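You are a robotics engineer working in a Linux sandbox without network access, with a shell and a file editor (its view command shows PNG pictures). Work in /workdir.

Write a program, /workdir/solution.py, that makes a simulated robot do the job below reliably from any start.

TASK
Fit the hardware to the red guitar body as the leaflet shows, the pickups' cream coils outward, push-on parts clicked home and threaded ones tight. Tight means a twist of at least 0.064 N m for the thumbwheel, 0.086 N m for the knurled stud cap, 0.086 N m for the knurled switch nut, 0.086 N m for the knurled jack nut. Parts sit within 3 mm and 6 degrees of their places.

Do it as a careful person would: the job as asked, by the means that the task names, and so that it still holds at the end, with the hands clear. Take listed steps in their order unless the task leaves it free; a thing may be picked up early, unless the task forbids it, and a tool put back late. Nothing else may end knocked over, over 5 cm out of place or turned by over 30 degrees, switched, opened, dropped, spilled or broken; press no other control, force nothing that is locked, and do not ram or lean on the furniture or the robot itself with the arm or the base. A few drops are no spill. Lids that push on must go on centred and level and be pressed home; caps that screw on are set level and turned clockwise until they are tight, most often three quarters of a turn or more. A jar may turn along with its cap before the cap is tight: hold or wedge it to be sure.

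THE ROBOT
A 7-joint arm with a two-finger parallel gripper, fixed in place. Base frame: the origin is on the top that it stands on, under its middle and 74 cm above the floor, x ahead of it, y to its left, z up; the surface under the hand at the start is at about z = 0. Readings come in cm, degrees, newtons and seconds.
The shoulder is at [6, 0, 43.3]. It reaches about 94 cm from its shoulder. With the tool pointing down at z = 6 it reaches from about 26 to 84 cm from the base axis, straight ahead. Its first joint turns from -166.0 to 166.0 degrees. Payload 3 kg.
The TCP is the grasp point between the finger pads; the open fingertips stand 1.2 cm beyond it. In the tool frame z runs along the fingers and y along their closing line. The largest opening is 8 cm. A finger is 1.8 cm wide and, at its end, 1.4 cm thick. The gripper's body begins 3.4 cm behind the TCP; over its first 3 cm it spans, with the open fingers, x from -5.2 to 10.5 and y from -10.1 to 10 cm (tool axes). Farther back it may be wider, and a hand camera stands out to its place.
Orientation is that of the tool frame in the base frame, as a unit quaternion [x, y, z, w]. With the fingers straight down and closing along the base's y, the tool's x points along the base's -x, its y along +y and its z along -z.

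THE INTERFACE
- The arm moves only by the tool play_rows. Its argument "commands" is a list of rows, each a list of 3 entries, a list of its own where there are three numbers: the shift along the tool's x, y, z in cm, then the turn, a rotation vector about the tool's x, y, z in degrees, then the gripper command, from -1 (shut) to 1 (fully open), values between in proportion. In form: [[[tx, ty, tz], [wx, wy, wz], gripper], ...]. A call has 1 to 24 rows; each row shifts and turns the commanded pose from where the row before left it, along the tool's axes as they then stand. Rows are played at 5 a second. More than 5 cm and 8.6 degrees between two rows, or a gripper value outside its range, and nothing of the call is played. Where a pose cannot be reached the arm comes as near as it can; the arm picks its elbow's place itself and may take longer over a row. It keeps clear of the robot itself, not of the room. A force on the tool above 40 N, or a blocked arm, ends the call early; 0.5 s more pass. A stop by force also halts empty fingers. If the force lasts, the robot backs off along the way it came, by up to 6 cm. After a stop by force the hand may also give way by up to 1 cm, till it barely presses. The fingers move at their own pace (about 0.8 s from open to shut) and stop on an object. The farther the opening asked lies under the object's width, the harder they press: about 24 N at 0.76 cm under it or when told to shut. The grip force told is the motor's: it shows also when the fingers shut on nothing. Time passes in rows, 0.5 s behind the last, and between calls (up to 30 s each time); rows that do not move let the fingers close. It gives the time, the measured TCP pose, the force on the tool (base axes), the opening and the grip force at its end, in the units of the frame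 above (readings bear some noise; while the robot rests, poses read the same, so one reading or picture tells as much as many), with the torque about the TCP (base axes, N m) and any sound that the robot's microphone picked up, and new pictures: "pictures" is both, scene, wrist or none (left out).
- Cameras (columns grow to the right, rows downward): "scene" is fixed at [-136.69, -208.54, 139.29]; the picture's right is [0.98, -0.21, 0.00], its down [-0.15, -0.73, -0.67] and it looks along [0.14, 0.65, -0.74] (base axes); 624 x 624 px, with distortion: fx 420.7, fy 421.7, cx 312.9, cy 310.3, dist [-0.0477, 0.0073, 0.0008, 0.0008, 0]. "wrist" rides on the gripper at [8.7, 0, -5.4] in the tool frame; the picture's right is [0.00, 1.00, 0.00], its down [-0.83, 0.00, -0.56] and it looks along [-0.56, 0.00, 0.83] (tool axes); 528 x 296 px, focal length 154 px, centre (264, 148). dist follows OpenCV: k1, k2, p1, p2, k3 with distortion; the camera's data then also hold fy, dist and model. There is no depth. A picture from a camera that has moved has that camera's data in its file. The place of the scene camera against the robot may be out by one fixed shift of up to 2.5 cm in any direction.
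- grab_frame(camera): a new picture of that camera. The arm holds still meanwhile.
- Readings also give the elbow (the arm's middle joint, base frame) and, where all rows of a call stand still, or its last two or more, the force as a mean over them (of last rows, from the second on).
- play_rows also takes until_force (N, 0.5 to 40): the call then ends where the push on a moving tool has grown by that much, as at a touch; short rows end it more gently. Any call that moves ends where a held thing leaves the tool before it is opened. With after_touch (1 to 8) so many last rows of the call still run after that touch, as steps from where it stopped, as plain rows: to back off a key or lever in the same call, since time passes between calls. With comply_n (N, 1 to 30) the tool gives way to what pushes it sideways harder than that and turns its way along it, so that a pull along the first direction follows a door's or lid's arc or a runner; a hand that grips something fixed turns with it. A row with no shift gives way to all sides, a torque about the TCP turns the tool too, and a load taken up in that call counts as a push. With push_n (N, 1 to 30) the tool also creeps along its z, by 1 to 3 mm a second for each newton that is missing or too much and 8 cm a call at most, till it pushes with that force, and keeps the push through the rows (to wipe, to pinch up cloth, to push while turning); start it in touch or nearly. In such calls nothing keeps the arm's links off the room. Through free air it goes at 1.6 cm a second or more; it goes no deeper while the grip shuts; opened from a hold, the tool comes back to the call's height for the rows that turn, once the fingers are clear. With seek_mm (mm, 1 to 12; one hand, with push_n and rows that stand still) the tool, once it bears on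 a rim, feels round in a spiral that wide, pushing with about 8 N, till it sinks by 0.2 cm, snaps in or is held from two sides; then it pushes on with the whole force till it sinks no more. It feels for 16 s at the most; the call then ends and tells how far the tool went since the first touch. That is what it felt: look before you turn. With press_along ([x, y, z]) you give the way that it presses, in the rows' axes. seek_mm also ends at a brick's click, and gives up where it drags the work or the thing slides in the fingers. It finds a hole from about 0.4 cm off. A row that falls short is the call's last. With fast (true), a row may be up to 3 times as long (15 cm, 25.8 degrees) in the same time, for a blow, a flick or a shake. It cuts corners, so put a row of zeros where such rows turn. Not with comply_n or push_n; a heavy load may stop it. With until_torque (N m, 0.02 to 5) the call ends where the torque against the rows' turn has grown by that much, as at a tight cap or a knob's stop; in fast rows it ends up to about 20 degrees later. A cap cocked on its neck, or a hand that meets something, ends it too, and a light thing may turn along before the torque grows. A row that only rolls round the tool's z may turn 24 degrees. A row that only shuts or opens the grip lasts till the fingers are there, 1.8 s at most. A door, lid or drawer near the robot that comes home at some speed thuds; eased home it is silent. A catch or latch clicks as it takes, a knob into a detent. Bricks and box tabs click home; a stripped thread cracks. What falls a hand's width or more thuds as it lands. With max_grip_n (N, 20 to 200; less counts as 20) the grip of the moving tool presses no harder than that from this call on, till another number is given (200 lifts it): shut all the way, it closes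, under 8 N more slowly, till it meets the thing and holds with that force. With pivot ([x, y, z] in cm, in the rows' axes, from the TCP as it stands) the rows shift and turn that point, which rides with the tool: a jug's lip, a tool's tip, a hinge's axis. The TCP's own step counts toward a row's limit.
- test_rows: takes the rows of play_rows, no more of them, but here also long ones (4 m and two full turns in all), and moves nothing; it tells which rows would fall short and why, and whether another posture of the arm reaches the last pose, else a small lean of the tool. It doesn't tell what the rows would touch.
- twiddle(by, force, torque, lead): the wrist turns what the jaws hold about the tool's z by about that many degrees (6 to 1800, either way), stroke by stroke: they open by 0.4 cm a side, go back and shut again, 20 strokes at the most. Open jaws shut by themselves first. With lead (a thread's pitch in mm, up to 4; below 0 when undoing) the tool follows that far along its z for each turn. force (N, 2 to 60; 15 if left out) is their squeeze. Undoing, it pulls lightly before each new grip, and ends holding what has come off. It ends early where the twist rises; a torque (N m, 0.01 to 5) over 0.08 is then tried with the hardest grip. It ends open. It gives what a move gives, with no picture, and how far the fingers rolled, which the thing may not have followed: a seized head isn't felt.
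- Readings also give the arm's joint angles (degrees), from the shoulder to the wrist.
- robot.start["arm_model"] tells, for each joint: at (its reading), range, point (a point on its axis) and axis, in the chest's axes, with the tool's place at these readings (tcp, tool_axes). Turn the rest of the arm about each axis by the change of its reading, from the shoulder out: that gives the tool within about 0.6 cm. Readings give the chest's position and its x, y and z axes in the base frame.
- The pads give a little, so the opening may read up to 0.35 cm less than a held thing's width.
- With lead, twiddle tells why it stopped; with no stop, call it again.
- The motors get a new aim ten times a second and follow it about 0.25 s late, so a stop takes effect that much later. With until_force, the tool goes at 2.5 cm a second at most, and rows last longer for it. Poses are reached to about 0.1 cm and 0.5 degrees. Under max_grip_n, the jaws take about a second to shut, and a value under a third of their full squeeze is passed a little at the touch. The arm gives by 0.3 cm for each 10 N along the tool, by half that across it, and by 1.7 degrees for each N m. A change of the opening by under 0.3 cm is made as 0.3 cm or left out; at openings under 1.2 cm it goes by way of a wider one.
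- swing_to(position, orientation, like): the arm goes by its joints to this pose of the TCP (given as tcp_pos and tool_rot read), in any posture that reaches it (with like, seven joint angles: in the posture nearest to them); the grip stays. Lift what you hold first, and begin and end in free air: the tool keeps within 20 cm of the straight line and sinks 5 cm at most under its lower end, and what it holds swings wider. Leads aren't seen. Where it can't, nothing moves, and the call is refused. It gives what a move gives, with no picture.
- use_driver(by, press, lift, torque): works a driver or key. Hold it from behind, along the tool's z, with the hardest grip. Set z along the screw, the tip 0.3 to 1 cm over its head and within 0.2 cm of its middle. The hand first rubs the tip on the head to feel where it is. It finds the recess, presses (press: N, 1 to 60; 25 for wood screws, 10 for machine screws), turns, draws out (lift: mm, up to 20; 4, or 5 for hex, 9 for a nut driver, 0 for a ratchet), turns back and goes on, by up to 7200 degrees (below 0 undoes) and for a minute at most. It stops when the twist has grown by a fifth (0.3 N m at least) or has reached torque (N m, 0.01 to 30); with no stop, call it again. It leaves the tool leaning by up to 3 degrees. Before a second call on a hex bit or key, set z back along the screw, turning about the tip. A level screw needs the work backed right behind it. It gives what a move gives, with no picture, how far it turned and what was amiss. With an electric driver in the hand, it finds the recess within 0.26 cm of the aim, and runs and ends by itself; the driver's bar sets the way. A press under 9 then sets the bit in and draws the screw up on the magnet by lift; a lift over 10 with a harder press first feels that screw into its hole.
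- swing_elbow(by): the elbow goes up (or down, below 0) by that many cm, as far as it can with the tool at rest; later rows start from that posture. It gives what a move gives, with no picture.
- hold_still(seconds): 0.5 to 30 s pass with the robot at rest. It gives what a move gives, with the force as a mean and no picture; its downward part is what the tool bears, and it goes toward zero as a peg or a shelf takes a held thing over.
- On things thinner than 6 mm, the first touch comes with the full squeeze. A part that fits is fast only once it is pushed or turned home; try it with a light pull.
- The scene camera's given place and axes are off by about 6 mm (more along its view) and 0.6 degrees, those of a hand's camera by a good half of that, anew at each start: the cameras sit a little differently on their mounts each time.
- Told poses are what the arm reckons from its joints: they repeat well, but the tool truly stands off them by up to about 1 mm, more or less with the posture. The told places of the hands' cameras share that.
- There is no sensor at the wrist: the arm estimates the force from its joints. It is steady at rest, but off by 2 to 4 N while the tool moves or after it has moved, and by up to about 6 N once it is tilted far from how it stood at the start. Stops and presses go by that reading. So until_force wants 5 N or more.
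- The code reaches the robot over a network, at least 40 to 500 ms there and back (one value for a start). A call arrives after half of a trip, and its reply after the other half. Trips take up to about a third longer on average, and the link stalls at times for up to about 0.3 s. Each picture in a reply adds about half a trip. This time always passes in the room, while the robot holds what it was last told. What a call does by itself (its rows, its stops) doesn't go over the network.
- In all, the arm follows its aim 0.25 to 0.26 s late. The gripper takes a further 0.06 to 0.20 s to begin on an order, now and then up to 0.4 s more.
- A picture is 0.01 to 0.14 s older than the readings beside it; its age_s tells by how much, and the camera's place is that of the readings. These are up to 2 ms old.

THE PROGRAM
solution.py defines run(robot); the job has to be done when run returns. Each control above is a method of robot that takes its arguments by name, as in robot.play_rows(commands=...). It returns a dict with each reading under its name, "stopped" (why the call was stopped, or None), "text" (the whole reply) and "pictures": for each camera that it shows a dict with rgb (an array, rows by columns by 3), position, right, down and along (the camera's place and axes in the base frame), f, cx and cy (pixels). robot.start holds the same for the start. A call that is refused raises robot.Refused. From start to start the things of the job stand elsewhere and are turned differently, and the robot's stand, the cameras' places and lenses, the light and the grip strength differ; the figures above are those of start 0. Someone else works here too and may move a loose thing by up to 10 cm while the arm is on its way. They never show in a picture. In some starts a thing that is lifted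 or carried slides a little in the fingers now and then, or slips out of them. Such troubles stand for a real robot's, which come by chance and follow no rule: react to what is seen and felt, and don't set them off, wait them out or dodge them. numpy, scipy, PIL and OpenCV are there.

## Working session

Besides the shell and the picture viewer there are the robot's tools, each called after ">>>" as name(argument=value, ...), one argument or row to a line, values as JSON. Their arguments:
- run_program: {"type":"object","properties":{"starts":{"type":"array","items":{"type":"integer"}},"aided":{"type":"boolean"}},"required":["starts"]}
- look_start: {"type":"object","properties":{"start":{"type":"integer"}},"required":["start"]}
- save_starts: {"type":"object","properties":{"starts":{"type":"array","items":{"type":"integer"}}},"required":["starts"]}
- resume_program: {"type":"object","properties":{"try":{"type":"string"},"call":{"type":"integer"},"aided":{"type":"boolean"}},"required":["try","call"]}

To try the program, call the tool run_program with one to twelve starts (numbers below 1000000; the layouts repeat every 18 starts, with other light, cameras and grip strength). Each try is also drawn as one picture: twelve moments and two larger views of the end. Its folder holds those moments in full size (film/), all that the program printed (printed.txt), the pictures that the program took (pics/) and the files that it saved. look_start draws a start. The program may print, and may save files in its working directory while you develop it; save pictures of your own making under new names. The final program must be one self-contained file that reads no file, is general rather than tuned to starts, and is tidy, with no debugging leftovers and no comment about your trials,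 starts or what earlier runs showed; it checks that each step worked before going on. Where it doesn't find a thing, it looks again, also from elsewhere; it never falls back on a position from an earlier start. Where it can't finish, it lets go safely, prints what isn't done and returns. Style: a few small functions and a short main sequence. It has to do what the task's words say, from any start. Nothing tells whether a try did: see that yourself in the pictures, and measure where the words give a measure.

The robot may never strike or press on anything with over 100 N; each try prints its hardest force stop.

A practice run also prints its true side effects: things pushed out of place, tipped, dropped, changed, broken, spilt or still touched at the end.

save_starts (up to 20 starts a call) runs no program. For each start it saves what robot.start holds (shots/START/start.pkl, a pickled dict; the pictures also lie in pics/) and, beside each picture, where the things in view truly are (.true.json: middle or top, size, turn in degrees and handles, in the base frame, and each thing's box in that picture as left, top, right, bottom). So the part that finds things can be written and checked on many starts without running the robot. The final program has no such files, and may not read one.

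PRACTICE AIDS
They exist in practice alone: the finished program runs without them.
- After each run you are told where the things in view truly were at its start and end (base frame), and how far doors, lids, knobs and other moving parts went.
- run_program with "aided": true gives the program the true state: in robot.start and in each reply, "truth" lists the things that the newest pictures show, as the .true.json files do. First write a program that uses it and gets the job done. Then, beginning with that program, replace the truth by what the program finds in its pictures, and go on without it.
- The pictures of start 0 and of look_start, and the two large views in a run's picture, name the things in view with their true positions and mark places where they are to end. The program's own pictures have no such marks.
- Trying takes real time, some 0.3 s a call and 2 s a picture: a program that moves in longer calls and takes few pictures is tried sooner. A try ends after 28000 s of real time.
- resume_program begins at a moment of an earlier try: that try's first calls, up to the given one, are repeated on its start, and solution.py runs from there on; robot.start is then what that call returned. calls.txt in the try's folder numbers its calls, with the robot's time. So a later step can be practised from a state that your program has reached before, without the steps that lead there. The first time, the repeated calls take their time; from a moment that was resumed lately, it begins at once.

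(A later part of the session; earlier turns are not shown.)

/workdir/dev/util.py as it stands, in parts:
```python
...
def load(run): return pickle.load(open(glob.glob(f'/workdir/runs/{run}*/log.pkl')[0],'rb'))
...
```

View /workdir/pics/a.png

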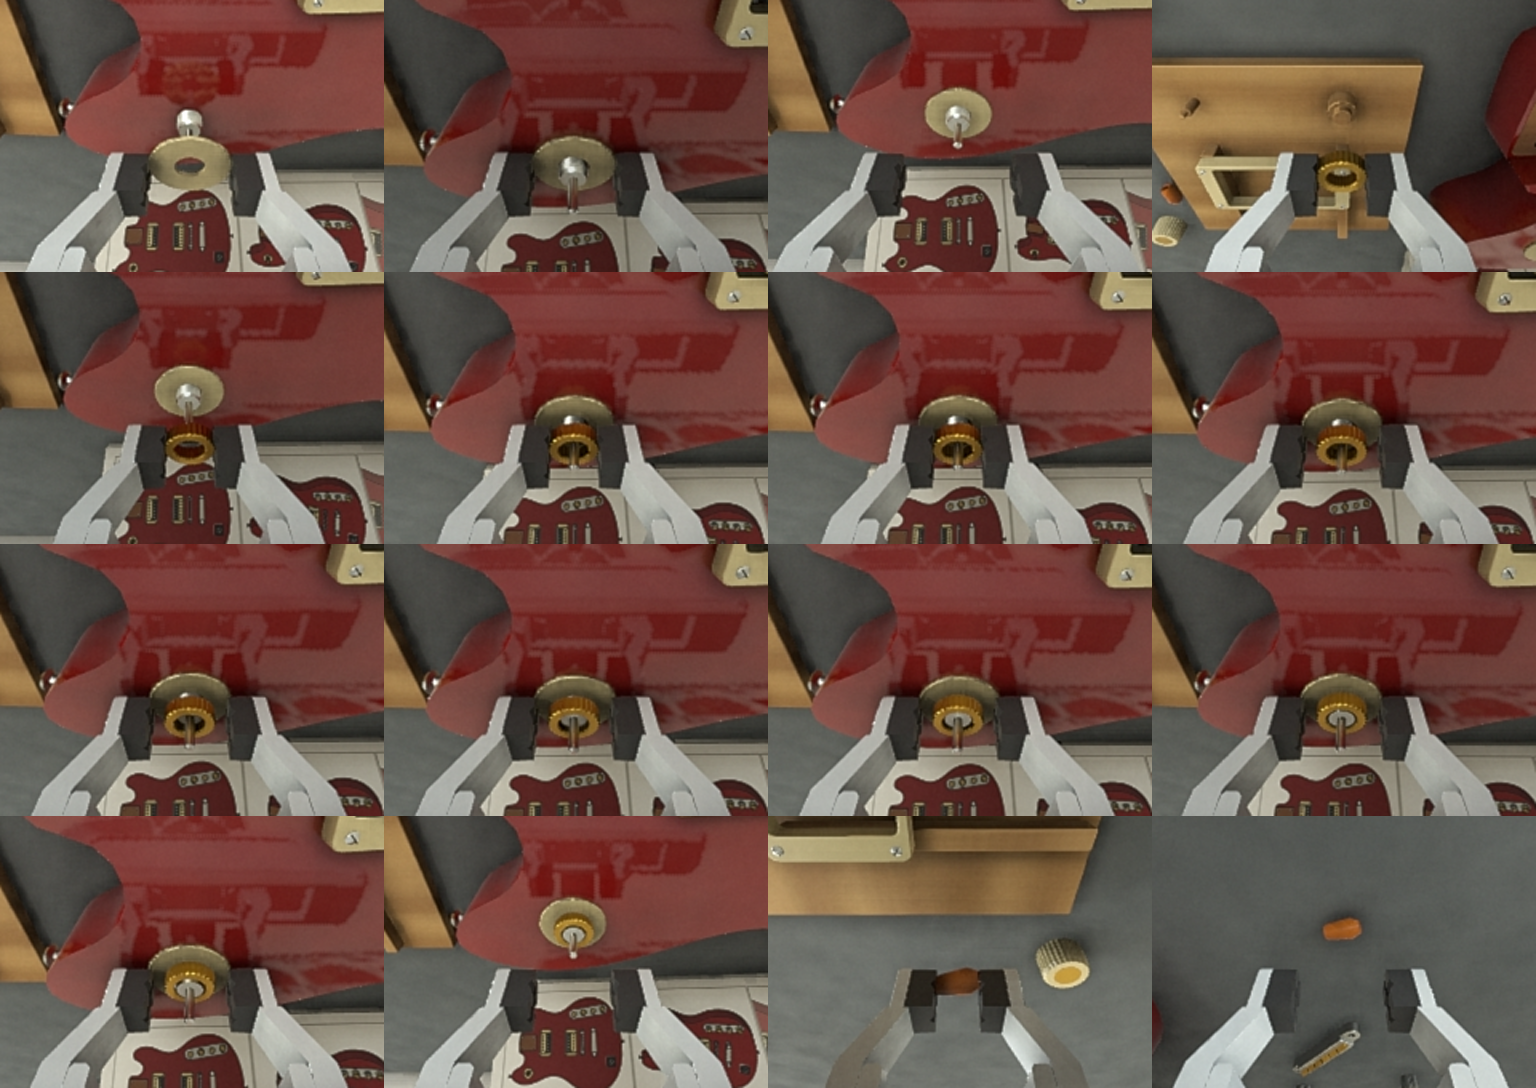

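```bash
cd /workdir; ls; ls dev; cat dev/base1.py
```

```text
dev
pics
runs
shots
solution.py
start0
E.pkl
base0.py
base1.py
base2.py
fit.py
kin.py
lay.py
layouts.py
leaf.py
leaf2.py
m1.py
m2.py
m3.py
m4.py
show.sh
t.py
truth.json
util.py
x008.npy
import numpy as np, cv2, pickle, time
from scipy.spatial.transform import Rotation as Rot
np.set_printoptions(precision=2, suppress=True, linewidth=200)

_log = open('dbg.txt', 'w')
def dbg(*a): print(*a, file=_log, flush=True)
SHOULDER = np.array([6.0, 0.0, 43.3])
LIMITS = np.array([[-164, 164], [-99, 99], [-164, 164], [6, 174], [-164, 164], [-33, 179], [-209, 119]], float)
UPPER, FORE, KNEE, WRIST, HAND = 31.6, 38.4, 8.25, 8.8, 20.7
CAM = np.array([8.7, 0, -5.4])

def rz(a):
    c, s = np.cos(np.radians(a)), np.sin(np.radians(a))
    return np.array([[c, -s, 0], [s, c, 0], [0, 0, 1]])
def ry(a):
    c, s = np.cos(np.radians(a)), np.sin(np.radians(a))
    return np.array([[c, 0, s], [0, 1, 0], [-s, 0, c]])
def rx(a):
    c, s = np.cos(np.radians(a)), np.sin(np.radians(a))
    return np.array([[1, 0, 0], [0, c, -s], [0, s, c]])
def wrap(a, period=360.0):
    return (a + period / 2) % period - period / 2
def down(yaw=0.0, pitch=0.0):
    return rz(yaw) @ ry(180 - pitch)

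def forward(q):
    R3 = rz(q[0]) @ ry(q[1]) @ rz(q[2])
    elbow = SHOULDER + R3 @ [KNEE, 0, UPPER]
    R4 = R3 @ ry(q[3])
    wrist = elbow + R4 @ [-KNEE, 0, FORE]
    R6 = R4 @ rz(q[4]) @ ry(q[5])
    return wrist + R6 @ [-WRIST, 0, HAND], R6 @ rz(q[6]), elbow, wrist

def inverse(p, R, q7):
    R6 = R @ rz(-q7)
    d = SHOULDER - (p - R6 @ [-WRIST, 0, HAND])
    L, a, b = np.linalg.norm(d), np.hypot(UPPER, KNEE), np.hypot(FORE, KNEE)
    c = (a * a + b * b - L * L) / (2 * a * b)
    if abs(c) >= 1: return []
    q4 = 180 - np.degrees(np.arccos(c)) + np.degrees(np.arctan2(KNEE, UPPER) + np.arctan2(KNEE, FORE))
    d4 = -ry(-q4) @ [KNEE, 0, UPPER] - [-KNEE, 0, FORE]
    d6 = R6.T @ d
    if abs(d6[1]) >= abs(d4[0]): return []
    out = []
    s5 = np.degrees(np.arcsin(-d6[1] / d4[0]))
    for q5 in (s5, wrap(180 - s5)):
        d5 = rz(-q5) @ d4
        q6 = wrap(np.degrees(np.arctan2(d5[0], d5[2]) - np.arctan2(d6[0], d6[2])) - 73) + 73
        R3 = R6 @ ry(-q6) @ rz(-q5) @ ry(-q4)
        q1 = np.degrees(np.arctan2(R3[1, 2], R3[0, 2])); q2 = np.degrees(np.arccos(np.clip(R3[2, 2], -1, 1)))
        q3 = np.degrees(np.arctan2(R3[2, 1], -R3[2, 0]))
        for sh in ((q1, q2, q3), (wrap(q1 + 180), -q2, wrap(q3 + 180))):
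            q = np.array([*sh, q4, q5, q6, q7])
            if margin(q) > 0: out.append(q)
    return out
def margin(q):
    return min((q - LIMITS[:, 0]).min(), (LIMITS[:, 1] - q).min())
def postures(p, R, step=4):
    return [q for q7 in np.arange(-204, 116, step) for q in inverse(np.array(p, float), R, q7)]
def cost(q):
    m = np.minimum(q - LIMITS[:, 0], LIMITS[:, 1] - q)
    _, _, e, w = forward(q)
    return (100 / (m + 1)).sum() + abs(q[2]) * 0.05 + abs(q[4]) * 0.02 + max(0, 20 - np.hypot(w[0] - 6, w[1])) * 2 + max(0, 55 - e[2]) * 0.3

class Arm:
    def __init__(s, robot):
        s.r = robot; s.last = robot.start; s.g = 1.0; s.n = 0; s.log = []
    @property
    def p(s): return np.array(s.last['tcp_pos'], float)
    @property
    def q(s): return np.array(s.last['joint angles'], float)
    @property
    def R(s): return Rot.from_quat(s.last['tool_rot']).as_matrix()
    def play(s, rows, **kw):
        s.last = s.r.play_rows(commands=rows, **kw); return s.last
    def move(s, p, R=None, step=4.5, **kw):
        p = np.array(p, float); p0, R0 = s.p, s.R
        if R is None: R = R0
        w = Rot.from_matrix(R0.T @ R).as_rotvec()
        n = int(max(1, np.ceil(np.linalg.norm(p - p0) / step), np.ceil(np.degrees(np.linalg.norm(w)) / 8)))
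        rows = []
        for i in range(n):
            Ri = R0 @ Rot.from_rotvec(w * i / n).as_matrix()
            rows.append([(Ri.T @ (p - p0) / n).tolist(), np.degrees(w / n).tolist(), s.g])
        for i in range(0, n, 24):
            s.play(rows[i:i + 24], **kw)
            if s.last['stopped']: dbg('stopped', s.last['stopped']); break
        return s.last
    def swing(s, p, R, near=0.02):
        qs = postures(p, R)
        if not qs: dbg('no posture', p); return False
        q = min(qs, key=lambda q: cost(q) + near * np.abs(q - s.q).sum())
        t0 = s.last['clock']
        try:
            s.last = s.r.swing_to(position=list(map(float, p)), orientation=Rot.from_matrix(R).as_quat().tolist(), like=q.tolist())
        except s.r.Refused as e:
            dbg('refused', np.array(p), q, e); return False
        dbg('swing', np.array(p), q, '->', s.q, s.p, round(s.last['clock'] - t0, 1), s.last['stopped'])
        return True
    def shot(s, tag=''):
        r = s.r.grab_frame(camera='wrist')
        pic = r['pictures']['wrist']
        s.log.append(dict(pic=pic, tag=tag, tcp=s.p, R=s.R, q=s.q, truth=r.get('truth'), width=s.last['width']))
        return pic
    def save(s):
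        pickle.dump(s.log, open('log.pkl', 'wb'))
```

```bash
cd /workdir; cat dev/base2.py; cat dev/util.py; cat dev/fit.py; cat dev/show.sh
```

```text
import json
BODY = (39.18, -5.556, -133.05); TOP = 4.2
def B(x, y, z=0): return rz(BODY[2]) @ [x, y, 0] + [BODY[0], BODY[1], TOP + z]
def az(p): return np.degrees(np.arctan2(p[1], p[0] - 6))
SKIP = ('clock', 'tcp_pos', 'tool_rot', 'force', 'moment', 'width', 'grasp_force', 'joint', 'elbow', 'chest', 'truth', 'mean', 'stopped in')
class Arm2(Arm):
    def __init__(s, robot):
        super().__init__(robot)
        if 'tcp_pos' not in s.last: s.last = robot.hold_still(seconds=.5)
        s.cp, s.cR = s.p, s.R
    def say(s, tag=''):
        l = s.last
        ex = [x for x in l['text'].split('\n') if not x.startswith(SKIP)]
        dbg(f"{tag:8s} t{l['clock']}", s.p, 'cmd', s.cp, 'F', l['force'], 'w', l['width'], 'gf', l['grasp_force'], (l['stopped'] or '')[:70], ' / '.join(ex)[:300])
    def sync(s): s.cp, s.cR = s.p, s.R
    def move(s, p, R=None, step=4.5, **kw):
        p = np.array(p, float); p0, R0 = s.cp, s.cR
        if R is None: R = R0
        w = Rot.from_matrix(R0.T @ R).as_rotvec()
        n = int(max(1, np.ceil(np.linalg.norm(p - p0) / step), np.ceil(np.degrees(np.linalg.norm(w)) / 8)))
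        rows = [[((R0 @ Rot.from_rotvec(w * i / n).as_matrix()).T @ (p - p0) / n).tolist(), np.degrees(w / n).tolist(), s.g] for i in range(n)]
        s.cp, s.cR = p, R
        for i in range(0, n, 24):
            s.play(rows[i:i + 24], **kw)
            if s.last['stopped']:
                if 'measured one' in s.last['stopped']: s.sync()
                else: d = (p - p0) / max(1e-9, np.linalg.norm(p - p0)); s.cp = p0 + d * ((s.p - p0) @ d)
                break
        return s.last['stopped']
    def by(s, dz, **kw): return s.move(s.cp + [0, 0, dz], **kw)
    def hop(s, p, R, z=14):
        if s.p[2] < z - 1 and np.hypot(s.p[0]-6,s.p[1])>24: s.move([*s.cp[:2], z])
        elif s.p[2] < 9: s.move([*s.cp[:2], 10])
        assert s.swing([p[0], p[1], max(z, p[2])], R)
        s.cp, s.cR = np.array([p[0], p[1], max(z, p[2])]), R
        s.move(p, R); s.say('hop')
    def grip(s, w, **kw):
        s.g = float(np.clip(w / 4 - 1, -1, 1)); s.play([[[0, 0, 0], [0, 0, 0], s.g]] * 2, **kw); s.say(f'grip{w}')
    def touch(s, dz, f=6):
        r = s.by(dz, step=.15, until_force=f); s.say('touch'); return r
    def push(s, n, rows=5, **kw):
        s.play([[[0, 0, 0], [0, 0, 0], s.g]] * rows, push_n=n, **kw); s.say(f'push{n}'); s.sync()
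    def tw(s, **k):
        s.last = s.r.twiddle(**k); s.sync(); s.g = s.last['width'] / 4 - 1; s.say('twiddle')
    def look(s, name):
        s.shot(name); T = [t for t in s.log[-1]['truth'] if t['name'] == name]
        if not T: dbg('   not in view', name); return
        t = min(T, key=lambda t: np.linalg.norm(np.array(t['centre']) - s.p))
        dbg('   ', name, t['centre'], t['yaw'], t['tilt'], t['foot_top_z'], 'body', rz(-BODY[2]) @ (t['centre'] - B(0, 0)), round(wrap(t['yaw'] - BODY[2])))
        return t
    def pick(s, name, p, yaw, w, R=None):
        R = down(yaw) if R is None else R
        s.g = w / 4 - 1; s.hop(np.array(p) + [0, 0, 3], R); s.move(p, step=1, until_force=10); s.say('at'); s.grip(0); s.by(3); s.say('lifted'); s.look(name)
    def put(s, name, p, yaw, depth):
        s.hop(np.array(p), down(yaw)); s.look(name); s.touch(-depth); s.look(name)
import re
def probe(a, R, p0, d, n=22):
    w = Rot.from_matrix(a.cR.T @ R).as_rotvec()
    rows = [[(a.cR.T @ (np.array(p0) - a.cp)).tolist(), np.degrees(w).tolist(), a.g]] + [[(R.T @ d).tolist(), [0, 0, 0], a.g]] * n
    return a.r.test_rows(commands=rows)
def limit(a, R, p0, d, n=22):
    t = probe(a, R, p0, np.array(d), n)['text']
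    m = re.search(r'\(row (\d+): ([^;]*); short by ([\d.]+) cm and ([\d.]+)', t)
    if not m: return None, t[:20]
    k = int(m[1]); d = np.array(d)
    return np.array(p0) + d * (k - 1) - d / np.linalg.norm(d) * float(m[3]), ('' if 'body' in m[2] and k > 1 and float(m[4]) < .3 else f'!{k} {m[2][:25]} {m[4]}')
import os; os.environ["OPENBLAS_NUM_THREADS"]="1"
import pickle,numpy as np,cv2,glob,json
from scipy.spatial.transform import Rotation as Rot
from scipy.optimize import least_squares
np.set_printoptions(precision=2, suppress=True, linewidth=200)
def survey(s): return pickle.load(open(glob.glob(f'/workdir/runs/00[67]_start{s}/log.pkl')[0],'rb'))
def load(run): return pickle.load(open(glob.glob(f'/workdir/runs/{run}*/log.pkl')[0],'rb'))
class Cam:
    def __init__(s,pic,e=np.zeros(6)):
        A=np.c_[pic['right'],pic['down'],pic['along']]
        U,_,V=np.linalg.svd(A);A=U@V
        s.c=pic['position']+A@e[:3]; s.A=A@Rot.from_rotvec(np.radians(e[3:6])).as_matrix()
        s.f=pic['f']*(1+(e[6] if len(e)>6 else 0)); s.o=np.array([pic['cx'],pic['cy']])-.5; s.rgb=pic['rgb']
    def px(s,P):
        Q=(np.asarray(P)-s.c)@s.A
        return Q[...,:2]/Q[...,2:]*s.f+s.o
    def ray(s,uv):
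        uv=np.asarray(uv,float)
        d=np.concatenate([(uv-s.o)/s.f,np.ones(uv.shape[:-1]+(1,))],-1)@s.A.T
        return d/np.linalg.norm(d,axis=-1,keepdims=True)
    def at(s,uv,z):
        d=s.ray(uv); return s.c+d*((z-s.c[2])/d[...,2:])
    def ortho(s,c,yaw,hx,hy,z,res):
        u,v=np.meshgrid(np.arange(-hx,hx,res),-np.arange(-hy,hy,res))
        cs,sn=np.cos(np.radians(yaw)),np.sin(np.radians(yaw))
        P=np.stack([c[0]+cs*u-sn*v,c[1]+sn*u+cs*v,0*u+z],-1)
        m=s.px(P).astype('f4'); m[(P-s.c)@s.A[:,2]<.1]=-10
        return cv2.remap(s.rgb,m[...,0],m[...,1],cv2.INTER_CUBIC)
def tri(cams,uvs):
    M=np.zeros((3,3));b=np.zeros(3)
    for c,uv in zip(cams,uvs):
        d=c.ray(uv);Q=np.eye(3)-np.outer(d,d);M+=Q;b+=Q@c.c
    return np.linalg.solve(M,b)
def save(name,im): cv2.imwrite('/workdir/pics/'+name+'.png',np.ascontiguousarray(im[:,:,::-1]))
def grid(ims,n):
    ims=list(ims)
    while len(ims)%n: ims.append(np.zeros_like(ims[0]))
    return np.vstack([np.hstack(ims[i:i+n]) for i in range(0,len(ims),n)])
def siftcal(L,nf=6):
    sift=cv2.SIFT_create(contrastThreshold=.02)
    F=[]
    for l in L:
        g=cv2.cvtColor(l['pic']['rgb'],cv2.COLOR_RGB2GRAY);m=np.full(g.shape,255,'u1');m[185:,70:460]=0;m[255:]=0
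        k,d=sift.detectAndCompute(g,m);F.append((np.array([x.pt for x in k])-.25,d))
    M=[]
    for i in range(len(L)):
        for j in range(i):
            if F[i][1] is None or F[j][1] is None or len(F[j][1])<2: continue
            mm=[(a.queryIdx,a.trainIdx) for a,b in cv2.BFMatcher().knnMatch(F[i][1],F[j][1],2) if a.distance<.75*b.distance]
            if len(mm)>2 and np.linalg.norm(L[i]['pic']['position']-L[j]['pic']['position'])>3:
                mm=np.array(mm);M.append((i,j,F[i][0][mm[:,0]],F[j][0][mm[:,1]]))
    def res(e):
        C=[Cam(l['pic'],e) for l in L];out=[]
        for i,j,a,b in M:
            r1,r2=C[i].ray(a),C[j].ray(b);t=C[j].c-C[i].c
            n1=np.cross(t,r1);n2=np.cross(t,r2)
            out.append((n1*r2).sum(1)/np.sqrt((n1**2).sum(1)+(n2**2).sum(1))*154)
        return np.concatenate(out)
    e=np.zeros(nf)
    for sc in (2,2,1,1,.5,.5,.3,.3,.3,.3):
        f=res(e);J=np.stack([(res(e+1e-4*d)-f)/1e-4 for d in np.eye(nf)],1);w=1/(1+(f/sc)**2)**2
        e=e-np.linalg.solve(J.T@(J*w[:,None])+.5*np.eye(nf),J.T@(w*f)+.5*e)
    g=abs(f)<1
    return e,g.sum(),f[g].std()
from util import *
from scipy.ndimage import map_coordinates, gaussian_filter1d
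def rz(a):
    c, s = np.cos(np.radians(a)), np.sin(np.radians(a))
    return np.array([[c, -s, 0], [s, c, 0], [0, 0, 1]])
def handmask(width=8):
    m=np.ones((296,528),'u1');m[280:]=0
    for s in(-1,1):
        w=width/2
        pts=np.array([[263.5+s*(w*14-8),188],[263.5+s*(w*17+28),188],[263.5+s*(w*25+85),290],[263.5+s*(w*18+15),290],[263.5+s*(w*14-8),245]])
        cv2.fillPoly(m,[pts.astype('i4')],0)
    m[:3]=0;m[:,:3]=0;m[:,-3:]=0
    return m
def steps(ch,uv,n,reach,sign=1,pref=0.0):
    """offset along n of strongest step (rising along n if sign>0)"""
    t=np.arange(-reach-1,reach+1.01,.25)
    P=uv[:,None]+n[:,None]*t[None,:,None]
    tg=n[:,::-1]*[1,-1]
    v=sum(cv2.remap(ch,(P[...,0]+k*tg[:,:1]).astype('f4'),(P[...,1]+k*tg[:,1:]).astype('f4'),cv2.INTER_LINEAR,borderMode=cv2.BORDER_REPLICATE) for k in(-.7,0,.7))/3
    g=gaussian_filter1d(v,2.4,axis=1,order=1)*4
    g=abs(g) if sign==0 else g*sign
    sc=g*np.exp(-pref*(t/reach)**2)
    i=np.argmax(sc[:,4:-4],1)+4;r=np.arange(len(uv))
    a,b,c=g[r,i-1],g[r,i],g[r,i+1]
    ok=(b>=a)&(b>=c)
    d=np.clip(.5*(a-c)/np.minimum(a-2*b+c,-1e-9),-1,1)
    return t[i]+d*.25,b*ok
def gn(res,x,prior,sc,it=3,h=1e-4):
    x=np.array(x,float);x0=x.copy()
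    for k in range(it):
        f=res(x);J=np.stack([(res(x+h*d)-f)/h for d in np.eye(len(x))],1);w=1/(1+(f/sc)**2)**2
        H=J.T@(J*w[:,None])+np.diag(prior)
        x=x-np.linalg.solve(H,J.T@(w*f)+prior*(x-x0))
    return x,res(x),H
def rect(cx,cy,hx,hy,z,cut=.5,step=.25,sides='+-ud'):
    P=[];N=[]
    for s,(nx,ny) in zip('+-ud',[(1,0),(-1,0),(0,1),(0,-1)]):
        if s not in sides: continue
        m=13
        for t in np.linspace(-1,1,m):
            P.append([cx+nx*hx+(ny!=0)*t*(hx-cut),cy+ny*hy+(nx!=0)*t*(hy-cut),z]);N.append([nx,ny,0])
    return np.array(P),np.array(N,float)
def normals2d(cam,P,N):
    T=np.cross(N,[0,0,1.]);uv=cam.px(P);t=cam.px(P+.01*T)-uv;t/=np.linalg.norm(t,axis=1,keepdims=True)
    n=t[:,::-1]*[1,-1];n*=np.sign(((cam.px(P+.01*N)-uv)*n).sum(1))[:,None]
    return uv,n
def visible(cam,P,uv,mask):
    ok=((P-cam.c)@cam.A[:,2]>2)&(uv[:,0]>0)&(uv[:,0]<527)&(uv[:,1]>0)&(uv[:,1]<295)
    i=np.clip(np.nan_to_num(uv),0,[527,295]).round().astype(int)
    return ok&(mask[i[:,1],i[:,0]]>0)
#!/bin/bash
# show.sh RUN : dbg + crops
cd /workdir; d=$(ls -d runs/$1* | head -1); grep -v '^swing\|^hop\|^lifted' $d/dbg.txt | sed 's/stopped in row/row/; s/the force on the tool changed by as much as was.*/F/; s/ cmd \[[^]]*\]//'; cd dev; python -c "
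from util import *
L=load('$1')
save('a',grid([cv2.resize(l['pic']['rgb'][100:270,144:384],None,fx=1.6,fy=1.6,interpolation=cv2.INTER_CUBIC) for l in L[-16:]],4))"
```

View /workdir/start0/pics/000_wrist.png

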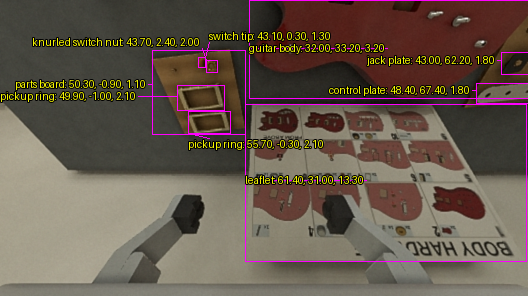

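```bash
cd /workdir; cat solution.py | tail -50; cat runs/021_start14/dbg.txt | tail -30; cat runs/021_start14/calls.txt | tail -5; python -c "
import json
T=json.load(open('dev/truth.json'))
print(type(T)); 
t=T[14] if isinstance(T,list) else T['14']
for x in (t if isinstance(t,list) else t.values()): print(x)
"; ls pics | head -100
```

```text
        dbg('   ', name, t['centre'], t['yaw'], t['tilt'], t['foot_top_z'], 'body', rz(-BODY[2]) @ (t['centre'] - B(0, 0)), round(wrap(t['yaw'] - BODY[2])))
        return t
    def pick(s, name, p, yaw, w, R=None):
        R = down(yaw) if R is None else R
        s.g = w / 4 - 1; s.hop(np.array(p) + [0, 0, 3], R); s.move(p, step=1, until_force=10); s.say('at'); s.grip(0); s.by(3); s.say('lifted'); s.look(name)
    def put(s, name, p, yaw, depth):
        s.hop(np.array(p), down(yaw)); s.look(name); s.touch(-depth); s.look(name)
import re
def probe(a, R, p0, d, n=22):
    w = Rot.from_matrix(a.cR.T @ R).as_rotvec()
    rows = [[(a.cR.T @ (np.array(p0) - a.cp)).tolist(), np.degrees(w).tolist(), a.g]] + [[(R.T @ d).tolist(), [0, 0, 0], a.g]] * n
    return a.r.test_rows(commands=rows)
def limit(a, R, p0, d, n=22):
    t = probe(a, R, p0, np.array(d), n)['text']
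    m = re.search(r'\(row (\d+): ([^;]*); short by ([\d.]+) cm and ([\d.]+)', t)
    if not m: return None, t[:20]
    k = int(m[1]); d = np.array(d)
    return np.array(p0) + d * (k - 1) - d / np.linalg.norm(d) * float(m[3]), ('' if 'body' in m[2] and k > 1 and float(m[4]) < .3 else f'!{k} {m[2][:25]} {m[4]}')
def press(a, name, f=20):
    a.by(3); a.look(name); a.grip(0); a.touch(-4); a.push(f, 8); a.by(2); a.look(name)
def screw(a, name, lead):
    a.push(5); a.look(name)
    for i in range(6):
        a.tw(by=360, force=60, torque=.11, lead=lead); a.look(name)
        if a.last['stopped']: break
    a.by(3); a.look(name)
def run(robot):
    a = Arm2(robot); Y = BODY[2]; a.g = -1
    try:
        a.g = 7.2 / 4 - 1; a.hop(B(8.69, 0, 3), down(Y + 180)); a.touch(-2); a.push(10, 8); a.push(30, 8); a.by(2); a.look('pickup ring')
        a.grip(0); a.touch(-3); a.push(30, 8); a.by(3); a.look('pickup')
        a.hop(B(-1.53, 0, 2), down(Y + 180)); a.touch(-3); a.by(4)
        a.hop([22, -27 - 2.5 * 0 + 5.5 * 0 - 0, 5] * np.array([1, 1, 1]) + np.array([-7.5, -8.5, 0]), down(-47)); a.touch(-4); a.by(3)
        a.pick('jack plate', [62.6, 9.5, 2.8], 45, 4.8)
        a.put('jack plate', B(-16.7, 6.6, .83 + 1.1 + .5), Y + 180, 1.5)
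        a.grip(4.6); a.by(3); a.look('jack plate')
        a.pick('knurled jack nut', [58.3, 13.1, 2.8], 15, 3.2)
        a.put('knurled jack nut', B(-16.7, 6.6, .83 + 1.1 + .5), 0, 1.5)
        screw(a, 'knurled jack nut', .8); a.look('jack plate')
        a.pick('switch disc', [68.2, 15.2, 2.8], 45, 4.6)
        a.put('switch disc', B(15.09, 9.95, 2.15 + 1.1 + .5), -45, 2.8)
        a.grip(4.4); a.by(3); a.look('switch disc')
        a.pick('knurled switch nut', [20.1, -25.7, 2.8], -47, 3.4)
        a.put('knurled switch nut', B(15.09, 9.95, 2.15 + 1.1 + .5), -45, 2.8)
        screw(a, 'knurled switch nut', .8)
        u = rz(-137) @ [1, 0, 0]
        a.pick('switch tip', np.array([17.0, -41.7, 1.3]) + u * .35, -137, 3.5)
        a.hop([28, 25, 2.], down(20)); a.touch(-1); a.grip(3.5); a.by(3); a.look('switch tip')
    finally:
        a.save()
hop      t431.3 [ 36.19 -23.33   7.92] cmd [ 36.15 -23.38   7.95] F [-1.2, -0.6, -2.9] w 1.87 gf 32.2  
    knurled switch nut [36.2, -23.3, 7.2] -135.0 0 [6.9, 7.5] body [15.    9.94  3.  ] -2
touch    t435.1 [ 36.1  -23.38   6.01] cmd [ 36.15 -23.38   6.01] F [-0.9, 0.6, -2.2] w 1.87 gf 32.1 stopped in row 15: the force on the tool changed by as much as was ask 
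    knurled switch nut [36.1, -23.4, 5.3] -136.0 0 [5.0, 5.6] body [15.14  9.93  1.1 ] -3
push5    t436.9 [ 36.1  -23.38   6.01] cmd [ 36.15 -23.38   6.01] F [-2.2, 1.5, 3.9] w 1.87 gf 32.3  
    knurled switch nut [36.1, -23.4, 5.3] -136.0 0 [5.0, 5.6] body [15.14  9.93  1.1 ] -3
twiddle  t466.8 [ 36.07 -23.37   5.82] cmd [ 36.07 -23.37   5.82] F [-1.3, -0.5, -2.1] w 2.98 gf 0.0  fingers rolled: 360.0 / strokes: 4
    knurled switch nut [36.1, -23.4, 5.2] -136.0 0 [4.9, 5.5] body [15.14  9.93  1.  ] -3
twiddle  t496.3 [ 36.14 -23.41   5.71] cmd [ 36.14 -23.41   5.71] F [-1.1, 0.1, -2.9] w 2.98 gf 0.0  fingers rolled: 360.0 / strokes: 4
    knurled switch nut [36.1, -23.4, 5.1] -136.0 0 [4.8, 5.4] body [15.14  9.93  0.9 ] -3
twiddle  t525.9 [ 36.13 -23.4    5.57] cmd [ 36.13 -23.4    5.57] F [-1.3, -1.4, -2.2] w 2.98 gf 0.1  fingers rolled: 360.0 / strokes: 4
    knurled switch nut [36.1, -23.4, 5.0] -136.0 0 [4.7, 5.3] body [15.14  9.93  0.8 ] -3
twiddle  t557.9 [ 36.09 -23.37   5.58] cmd [ 36.09 -23.37   5.58] F [-1.2, -0.6, -2.8] w 2.98 gf 0.1  fingers rolled: 360.0 / strokes: 4
    knurled switch nut [36.1, -23.4, 4.9] -135.0 0 [4.6, 5.2] body [15.14  9.93  0.7 ] -2
twiddle  t588.7 [ 36.1  -23.33   5.62] cmd [ 36.1  -23.33   5.62] F [-1.1, 1.3, -1.3] w 3.06 gf 0.0  fingers rolled: 360.0 / strokes: 4
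    knurled switch nut [36.1, -23.4, 4.8] -135.0 0 [4.5, 5.1] body [15.14  9.93  0.6 ] -2
twiddle  t625.8 [ 36.14 -23.42   5.62] cmd [ 36.14 -23.42   5.62] F [-2.3, 0.9, -2.7] w 3.04 gf 0.1 the twist at the wrist rose to the torque asked for fingers rolled: 333.0 / strokes: 5 / stopped: the twist at the wrist rose to the torque asked for
    knurled switch nut [36.1, -23.4, 4.7] -135.0 0 [4.4, 5.0] body [15.14  9.93  0.5 ] -2
    knurled switch nut [36.1, -23.4, 4.7] -135.0 0 [4.4, 5.0] body [15.14  9.93  0.5 ] -2
swing [ 16.74 -41.94  14.  ] [-54.82  20.43 -16.1  147.48  23.67  13.96  44.  ] -> [-54.1  20.5 -16.7 147.5  24.7  14.   43.4] [ 16.74 -41.96  14.02] 2.1 None
hop      t631.4 [ 16.73 -41.91   4.31] cmd [ 16.74 -41.94   4.3 ] F [0.1, -0.8, 0.4] w 3.54 gf 0.2  
at       t633.3 [ 16.72 -41.96   1.32] cmd [ 16.74 -41.94   1.3 ] F [-0.8, -0.5, -1.3] w 3.54 gf 0.0  
grip0    t634.7 [ 16.72 -41.96   1.31] cmd [ 16.74 -41.94   1.3 ] F [-0.6, -0.6, -1.3] w 1.68 gf 31.4  
lifted   t635.7 [ 16.74 -41.85   4.32] cmd [ 16.74 -41.94   4.3 ] F [-0.4, -1.2, -2.5] w 1.68 gf 32.3  
    switch tip [17.0, -41.6, 3.6] -120.0 89 [2.9, 4.3] body [41.48  8.4  -0.6 ] 13
swing [28 25 14] [ 65.45  12.12  -9.28 164.45  28.43   4.08   8.  ] -> [ 60.9  11.8  -5.9 164.8  24.6   3.6  10.7] [28.04 24.96 14.05] 4.1 None
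hop      t642.5 [27.9  25.03  1.99] cmd [28. 25.  2.] F [-0.7, 0.0, -0.6] w 1.68 gf 31.8  
touch    t644.7 [27.97 25.    1.23] cmd [28.   25.    1.23] F [-1.8, 1.0, -0.7] w 1.68 gf 32.1 stopped in row 7: the force on the tool changed by as much as was aske 
grip3.5  t646.0 [27.97 25.    1.23] cmd [28.   25.    1.23] F [-1.9, 1.0, -1.6] w 3.49 gf 0.1  
    switch tip [27.6, 24.9, 0.5] 39.0 85 [-0.3, 1.2] body [-14.35 -29.25  -3.7 ] 172
227 642.5 s play_rows
228 644.7 s play_rows
229 646.0 s play_rows
230 646.8 s play_rows
231 646.9 s grab_frame
<class 'dict'>
{'name': 'guitar body', 'centre': [39.1, -5.6, 3.2], 'size': [43.0, 32.5, 6.3], 'yaw': -133.0, 'tilt': 0, 'foot_top_z': [0.0, 6.3]}
{'name': 'pickup', 'centre': [6.1, -18.3, 1.2], 'size': [3.8, 6.9, 2.3], 'yaw': 144.0, 'tilt': 0, 'foot_top_z': [0.0, 2.3]}
{'name': 'pickup', 'centre': [-10.9, -16.3, 1.2], 'size': [3.8, 6.9, 2.3], 'yaw': -44.0, 'tilt': 0, 'foot_top_z': [0.0, 2.3]}
{'name': 'tailpiece', 'centre': [59.6, 27.0, 0.7], 'size': [10.0, 1.7, 1.4], 'yaw': 169.0, 'tilt': 0, 'foot_top_z': [0.0, 1.4]}
{'name': 'saddle bridge', 'centre': [40.3, 27.9, 0.7], 'size': [8.6, 1.2, 1.3], 'yaw': -15.0, 'tilt': 0, 'foot_top_z': [0.0, 1.3]}
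{'name': 'control plate', 'centre': [70.0, 8.5, 1.8], 'size': [15.8, 3.4, 0.2], 'yaw': -135.0, 'tilt': 0, 'foot_top_z': [1.7, 1.9]}
{'name': 'switch disc', 'centre': [68.2, 15.2, 1.8], 'size': [3.4, 3.4, 0.2], 'yaw': -135.0, 'tilt': 0, 'foot_top_z': [1.7, 1.9]}
{'name': 'jack plate', 'centre': [62.6, 9.5, 1.8], 'size': [3.6, 3.6, 0.2], 'yaw': -135.0, 'tilt': 0, 'foot_top_z': [1.7, 1.9]}
{'name': 'pickup ring', 'centre': [21.1, -32.7, 2.1], 'size': [4.6, 8.9, 0.7], 'yaw': -47.0, 'tilt': 0, 'foot_top_z': [1.7, 2.4]}
{'name': 'pickup ring', 'centre': [25.1, -37.0, 2.1], 'size': [4.6, 8.9, 0.7], 'yaw': -47.0, 'tilt': 0, 'foot_top_z': [1.7, 2.4]}
{'name': 'knurled stud cap', 'centre': [49.5, 28.7, 0.6], 'size': [1.6, 1.6, 1.2], 'yaw': -33.0, 'tilt': 0, 'foot_top_z': [0.0, 1.3]}
{'name': 'knurled stud cap', 'centre': [43.7, 37.3, 0.6], 'size': [1.6, 1.6, 1.2], 'yaw': 21.0, 'tilt': 0, 'foot_top_z': [0.0, 1.3]}
{'name': 'knurled jack nut', 'centre': [58.3, 13.1, 2.0], 'size': [1.7, 1.7, 0.6], 'yaw': -135.0, 'tilt': 0, 'foot_top_z': [1.7, 2.3]}
{'name': 'parts board', 'centre': [66.1, 12.4, 1.1], 'size': [16.0, 17.0, 2.1], 'yaw': -135.0, 'tilt': 0, 'foot_top_z': [0.0, 2.1]}
{'name': 'volume knob', 'centre': [8.3, -28.3, 0.7], 'size': [2.4, 2.4, 1.4], 'yaw': 167.0, 'tilt': 0, 'foot_top_z': [0.0, 1.5]}
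{'name': 'tone knob', 'centre': [4.7, -46.4, 0.7], 'size': [2.4, 2.4, 1.4], 'yaw': 35.0, 'tilt': 0, 'foot_top_z': [0.0, 1.5]}
{'name': 'volume knob', 'centre': [3.0, -30.1, 0.7], 'size': [2.4, 2.4, 1.4], 'yaw': -11.0, 'tilt': 0, 'foot_top_z': [0.0, 1.5]}
{'name': 'tone knob', 'centre': [19.1, -47.4, 0.7], 'size': [2.4, 2.4, 1.4], 'yaw': -95.0, 'tilt': 0, 'foot_top_z': [0.0, 1.5]}
{'name': 'knurled switch nut', 'centre': [20.1, -25.7, 2.0], 'size': [2.0, 2.0, 0.6], 'yaw': -137.0, 'tilt': 0, 'foot_top_z': [1.7, 2.3]}
{'name': 'switch tip', 'centre': [17.0, -41.7, 0.5], 'size': [1.0, 1.0, 1.7], 'yaw': -118.0, 'tilt': 85, 'foot_top_z': [-0.3, 1.2]}
{'name': 'parts board', 'centre': [21.4, -33.0, 1.1], 'size': [16.0, 17.0, 2.1], 'yaw': -137.0, 'tilt': 0, 'foot_top_z': [0.0, 2.1]}
{'name': 'thumbwheel', 'centre': [61.9, 16.6, 1.9], 'size': [1.8, 1.8, 0.4], 'yaw': -135.0, 'tilt': 0, 'foot_top_z': [1.7, 2.1]}
{'name': 'thumbwheel', 'centre': [65.4, 20.1, 1.9], 'size': [1.8, 1.8, 0.4], 'yaw': -135.0, 'tilt': 0, 'foot_top_z': [1.7, 2.1]}
{'name': 'leaflet', 'centre': [59.9, -27.3, 13.3], 'size': [42.0, 19.3, 26.5], 'yaw': -134.0, 'tilt': 0, 'foot_top_z': [0.0, 26.5]}
a.png
b.png
leaf0.png
leaf1.png
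leaf2.png
m.png
```

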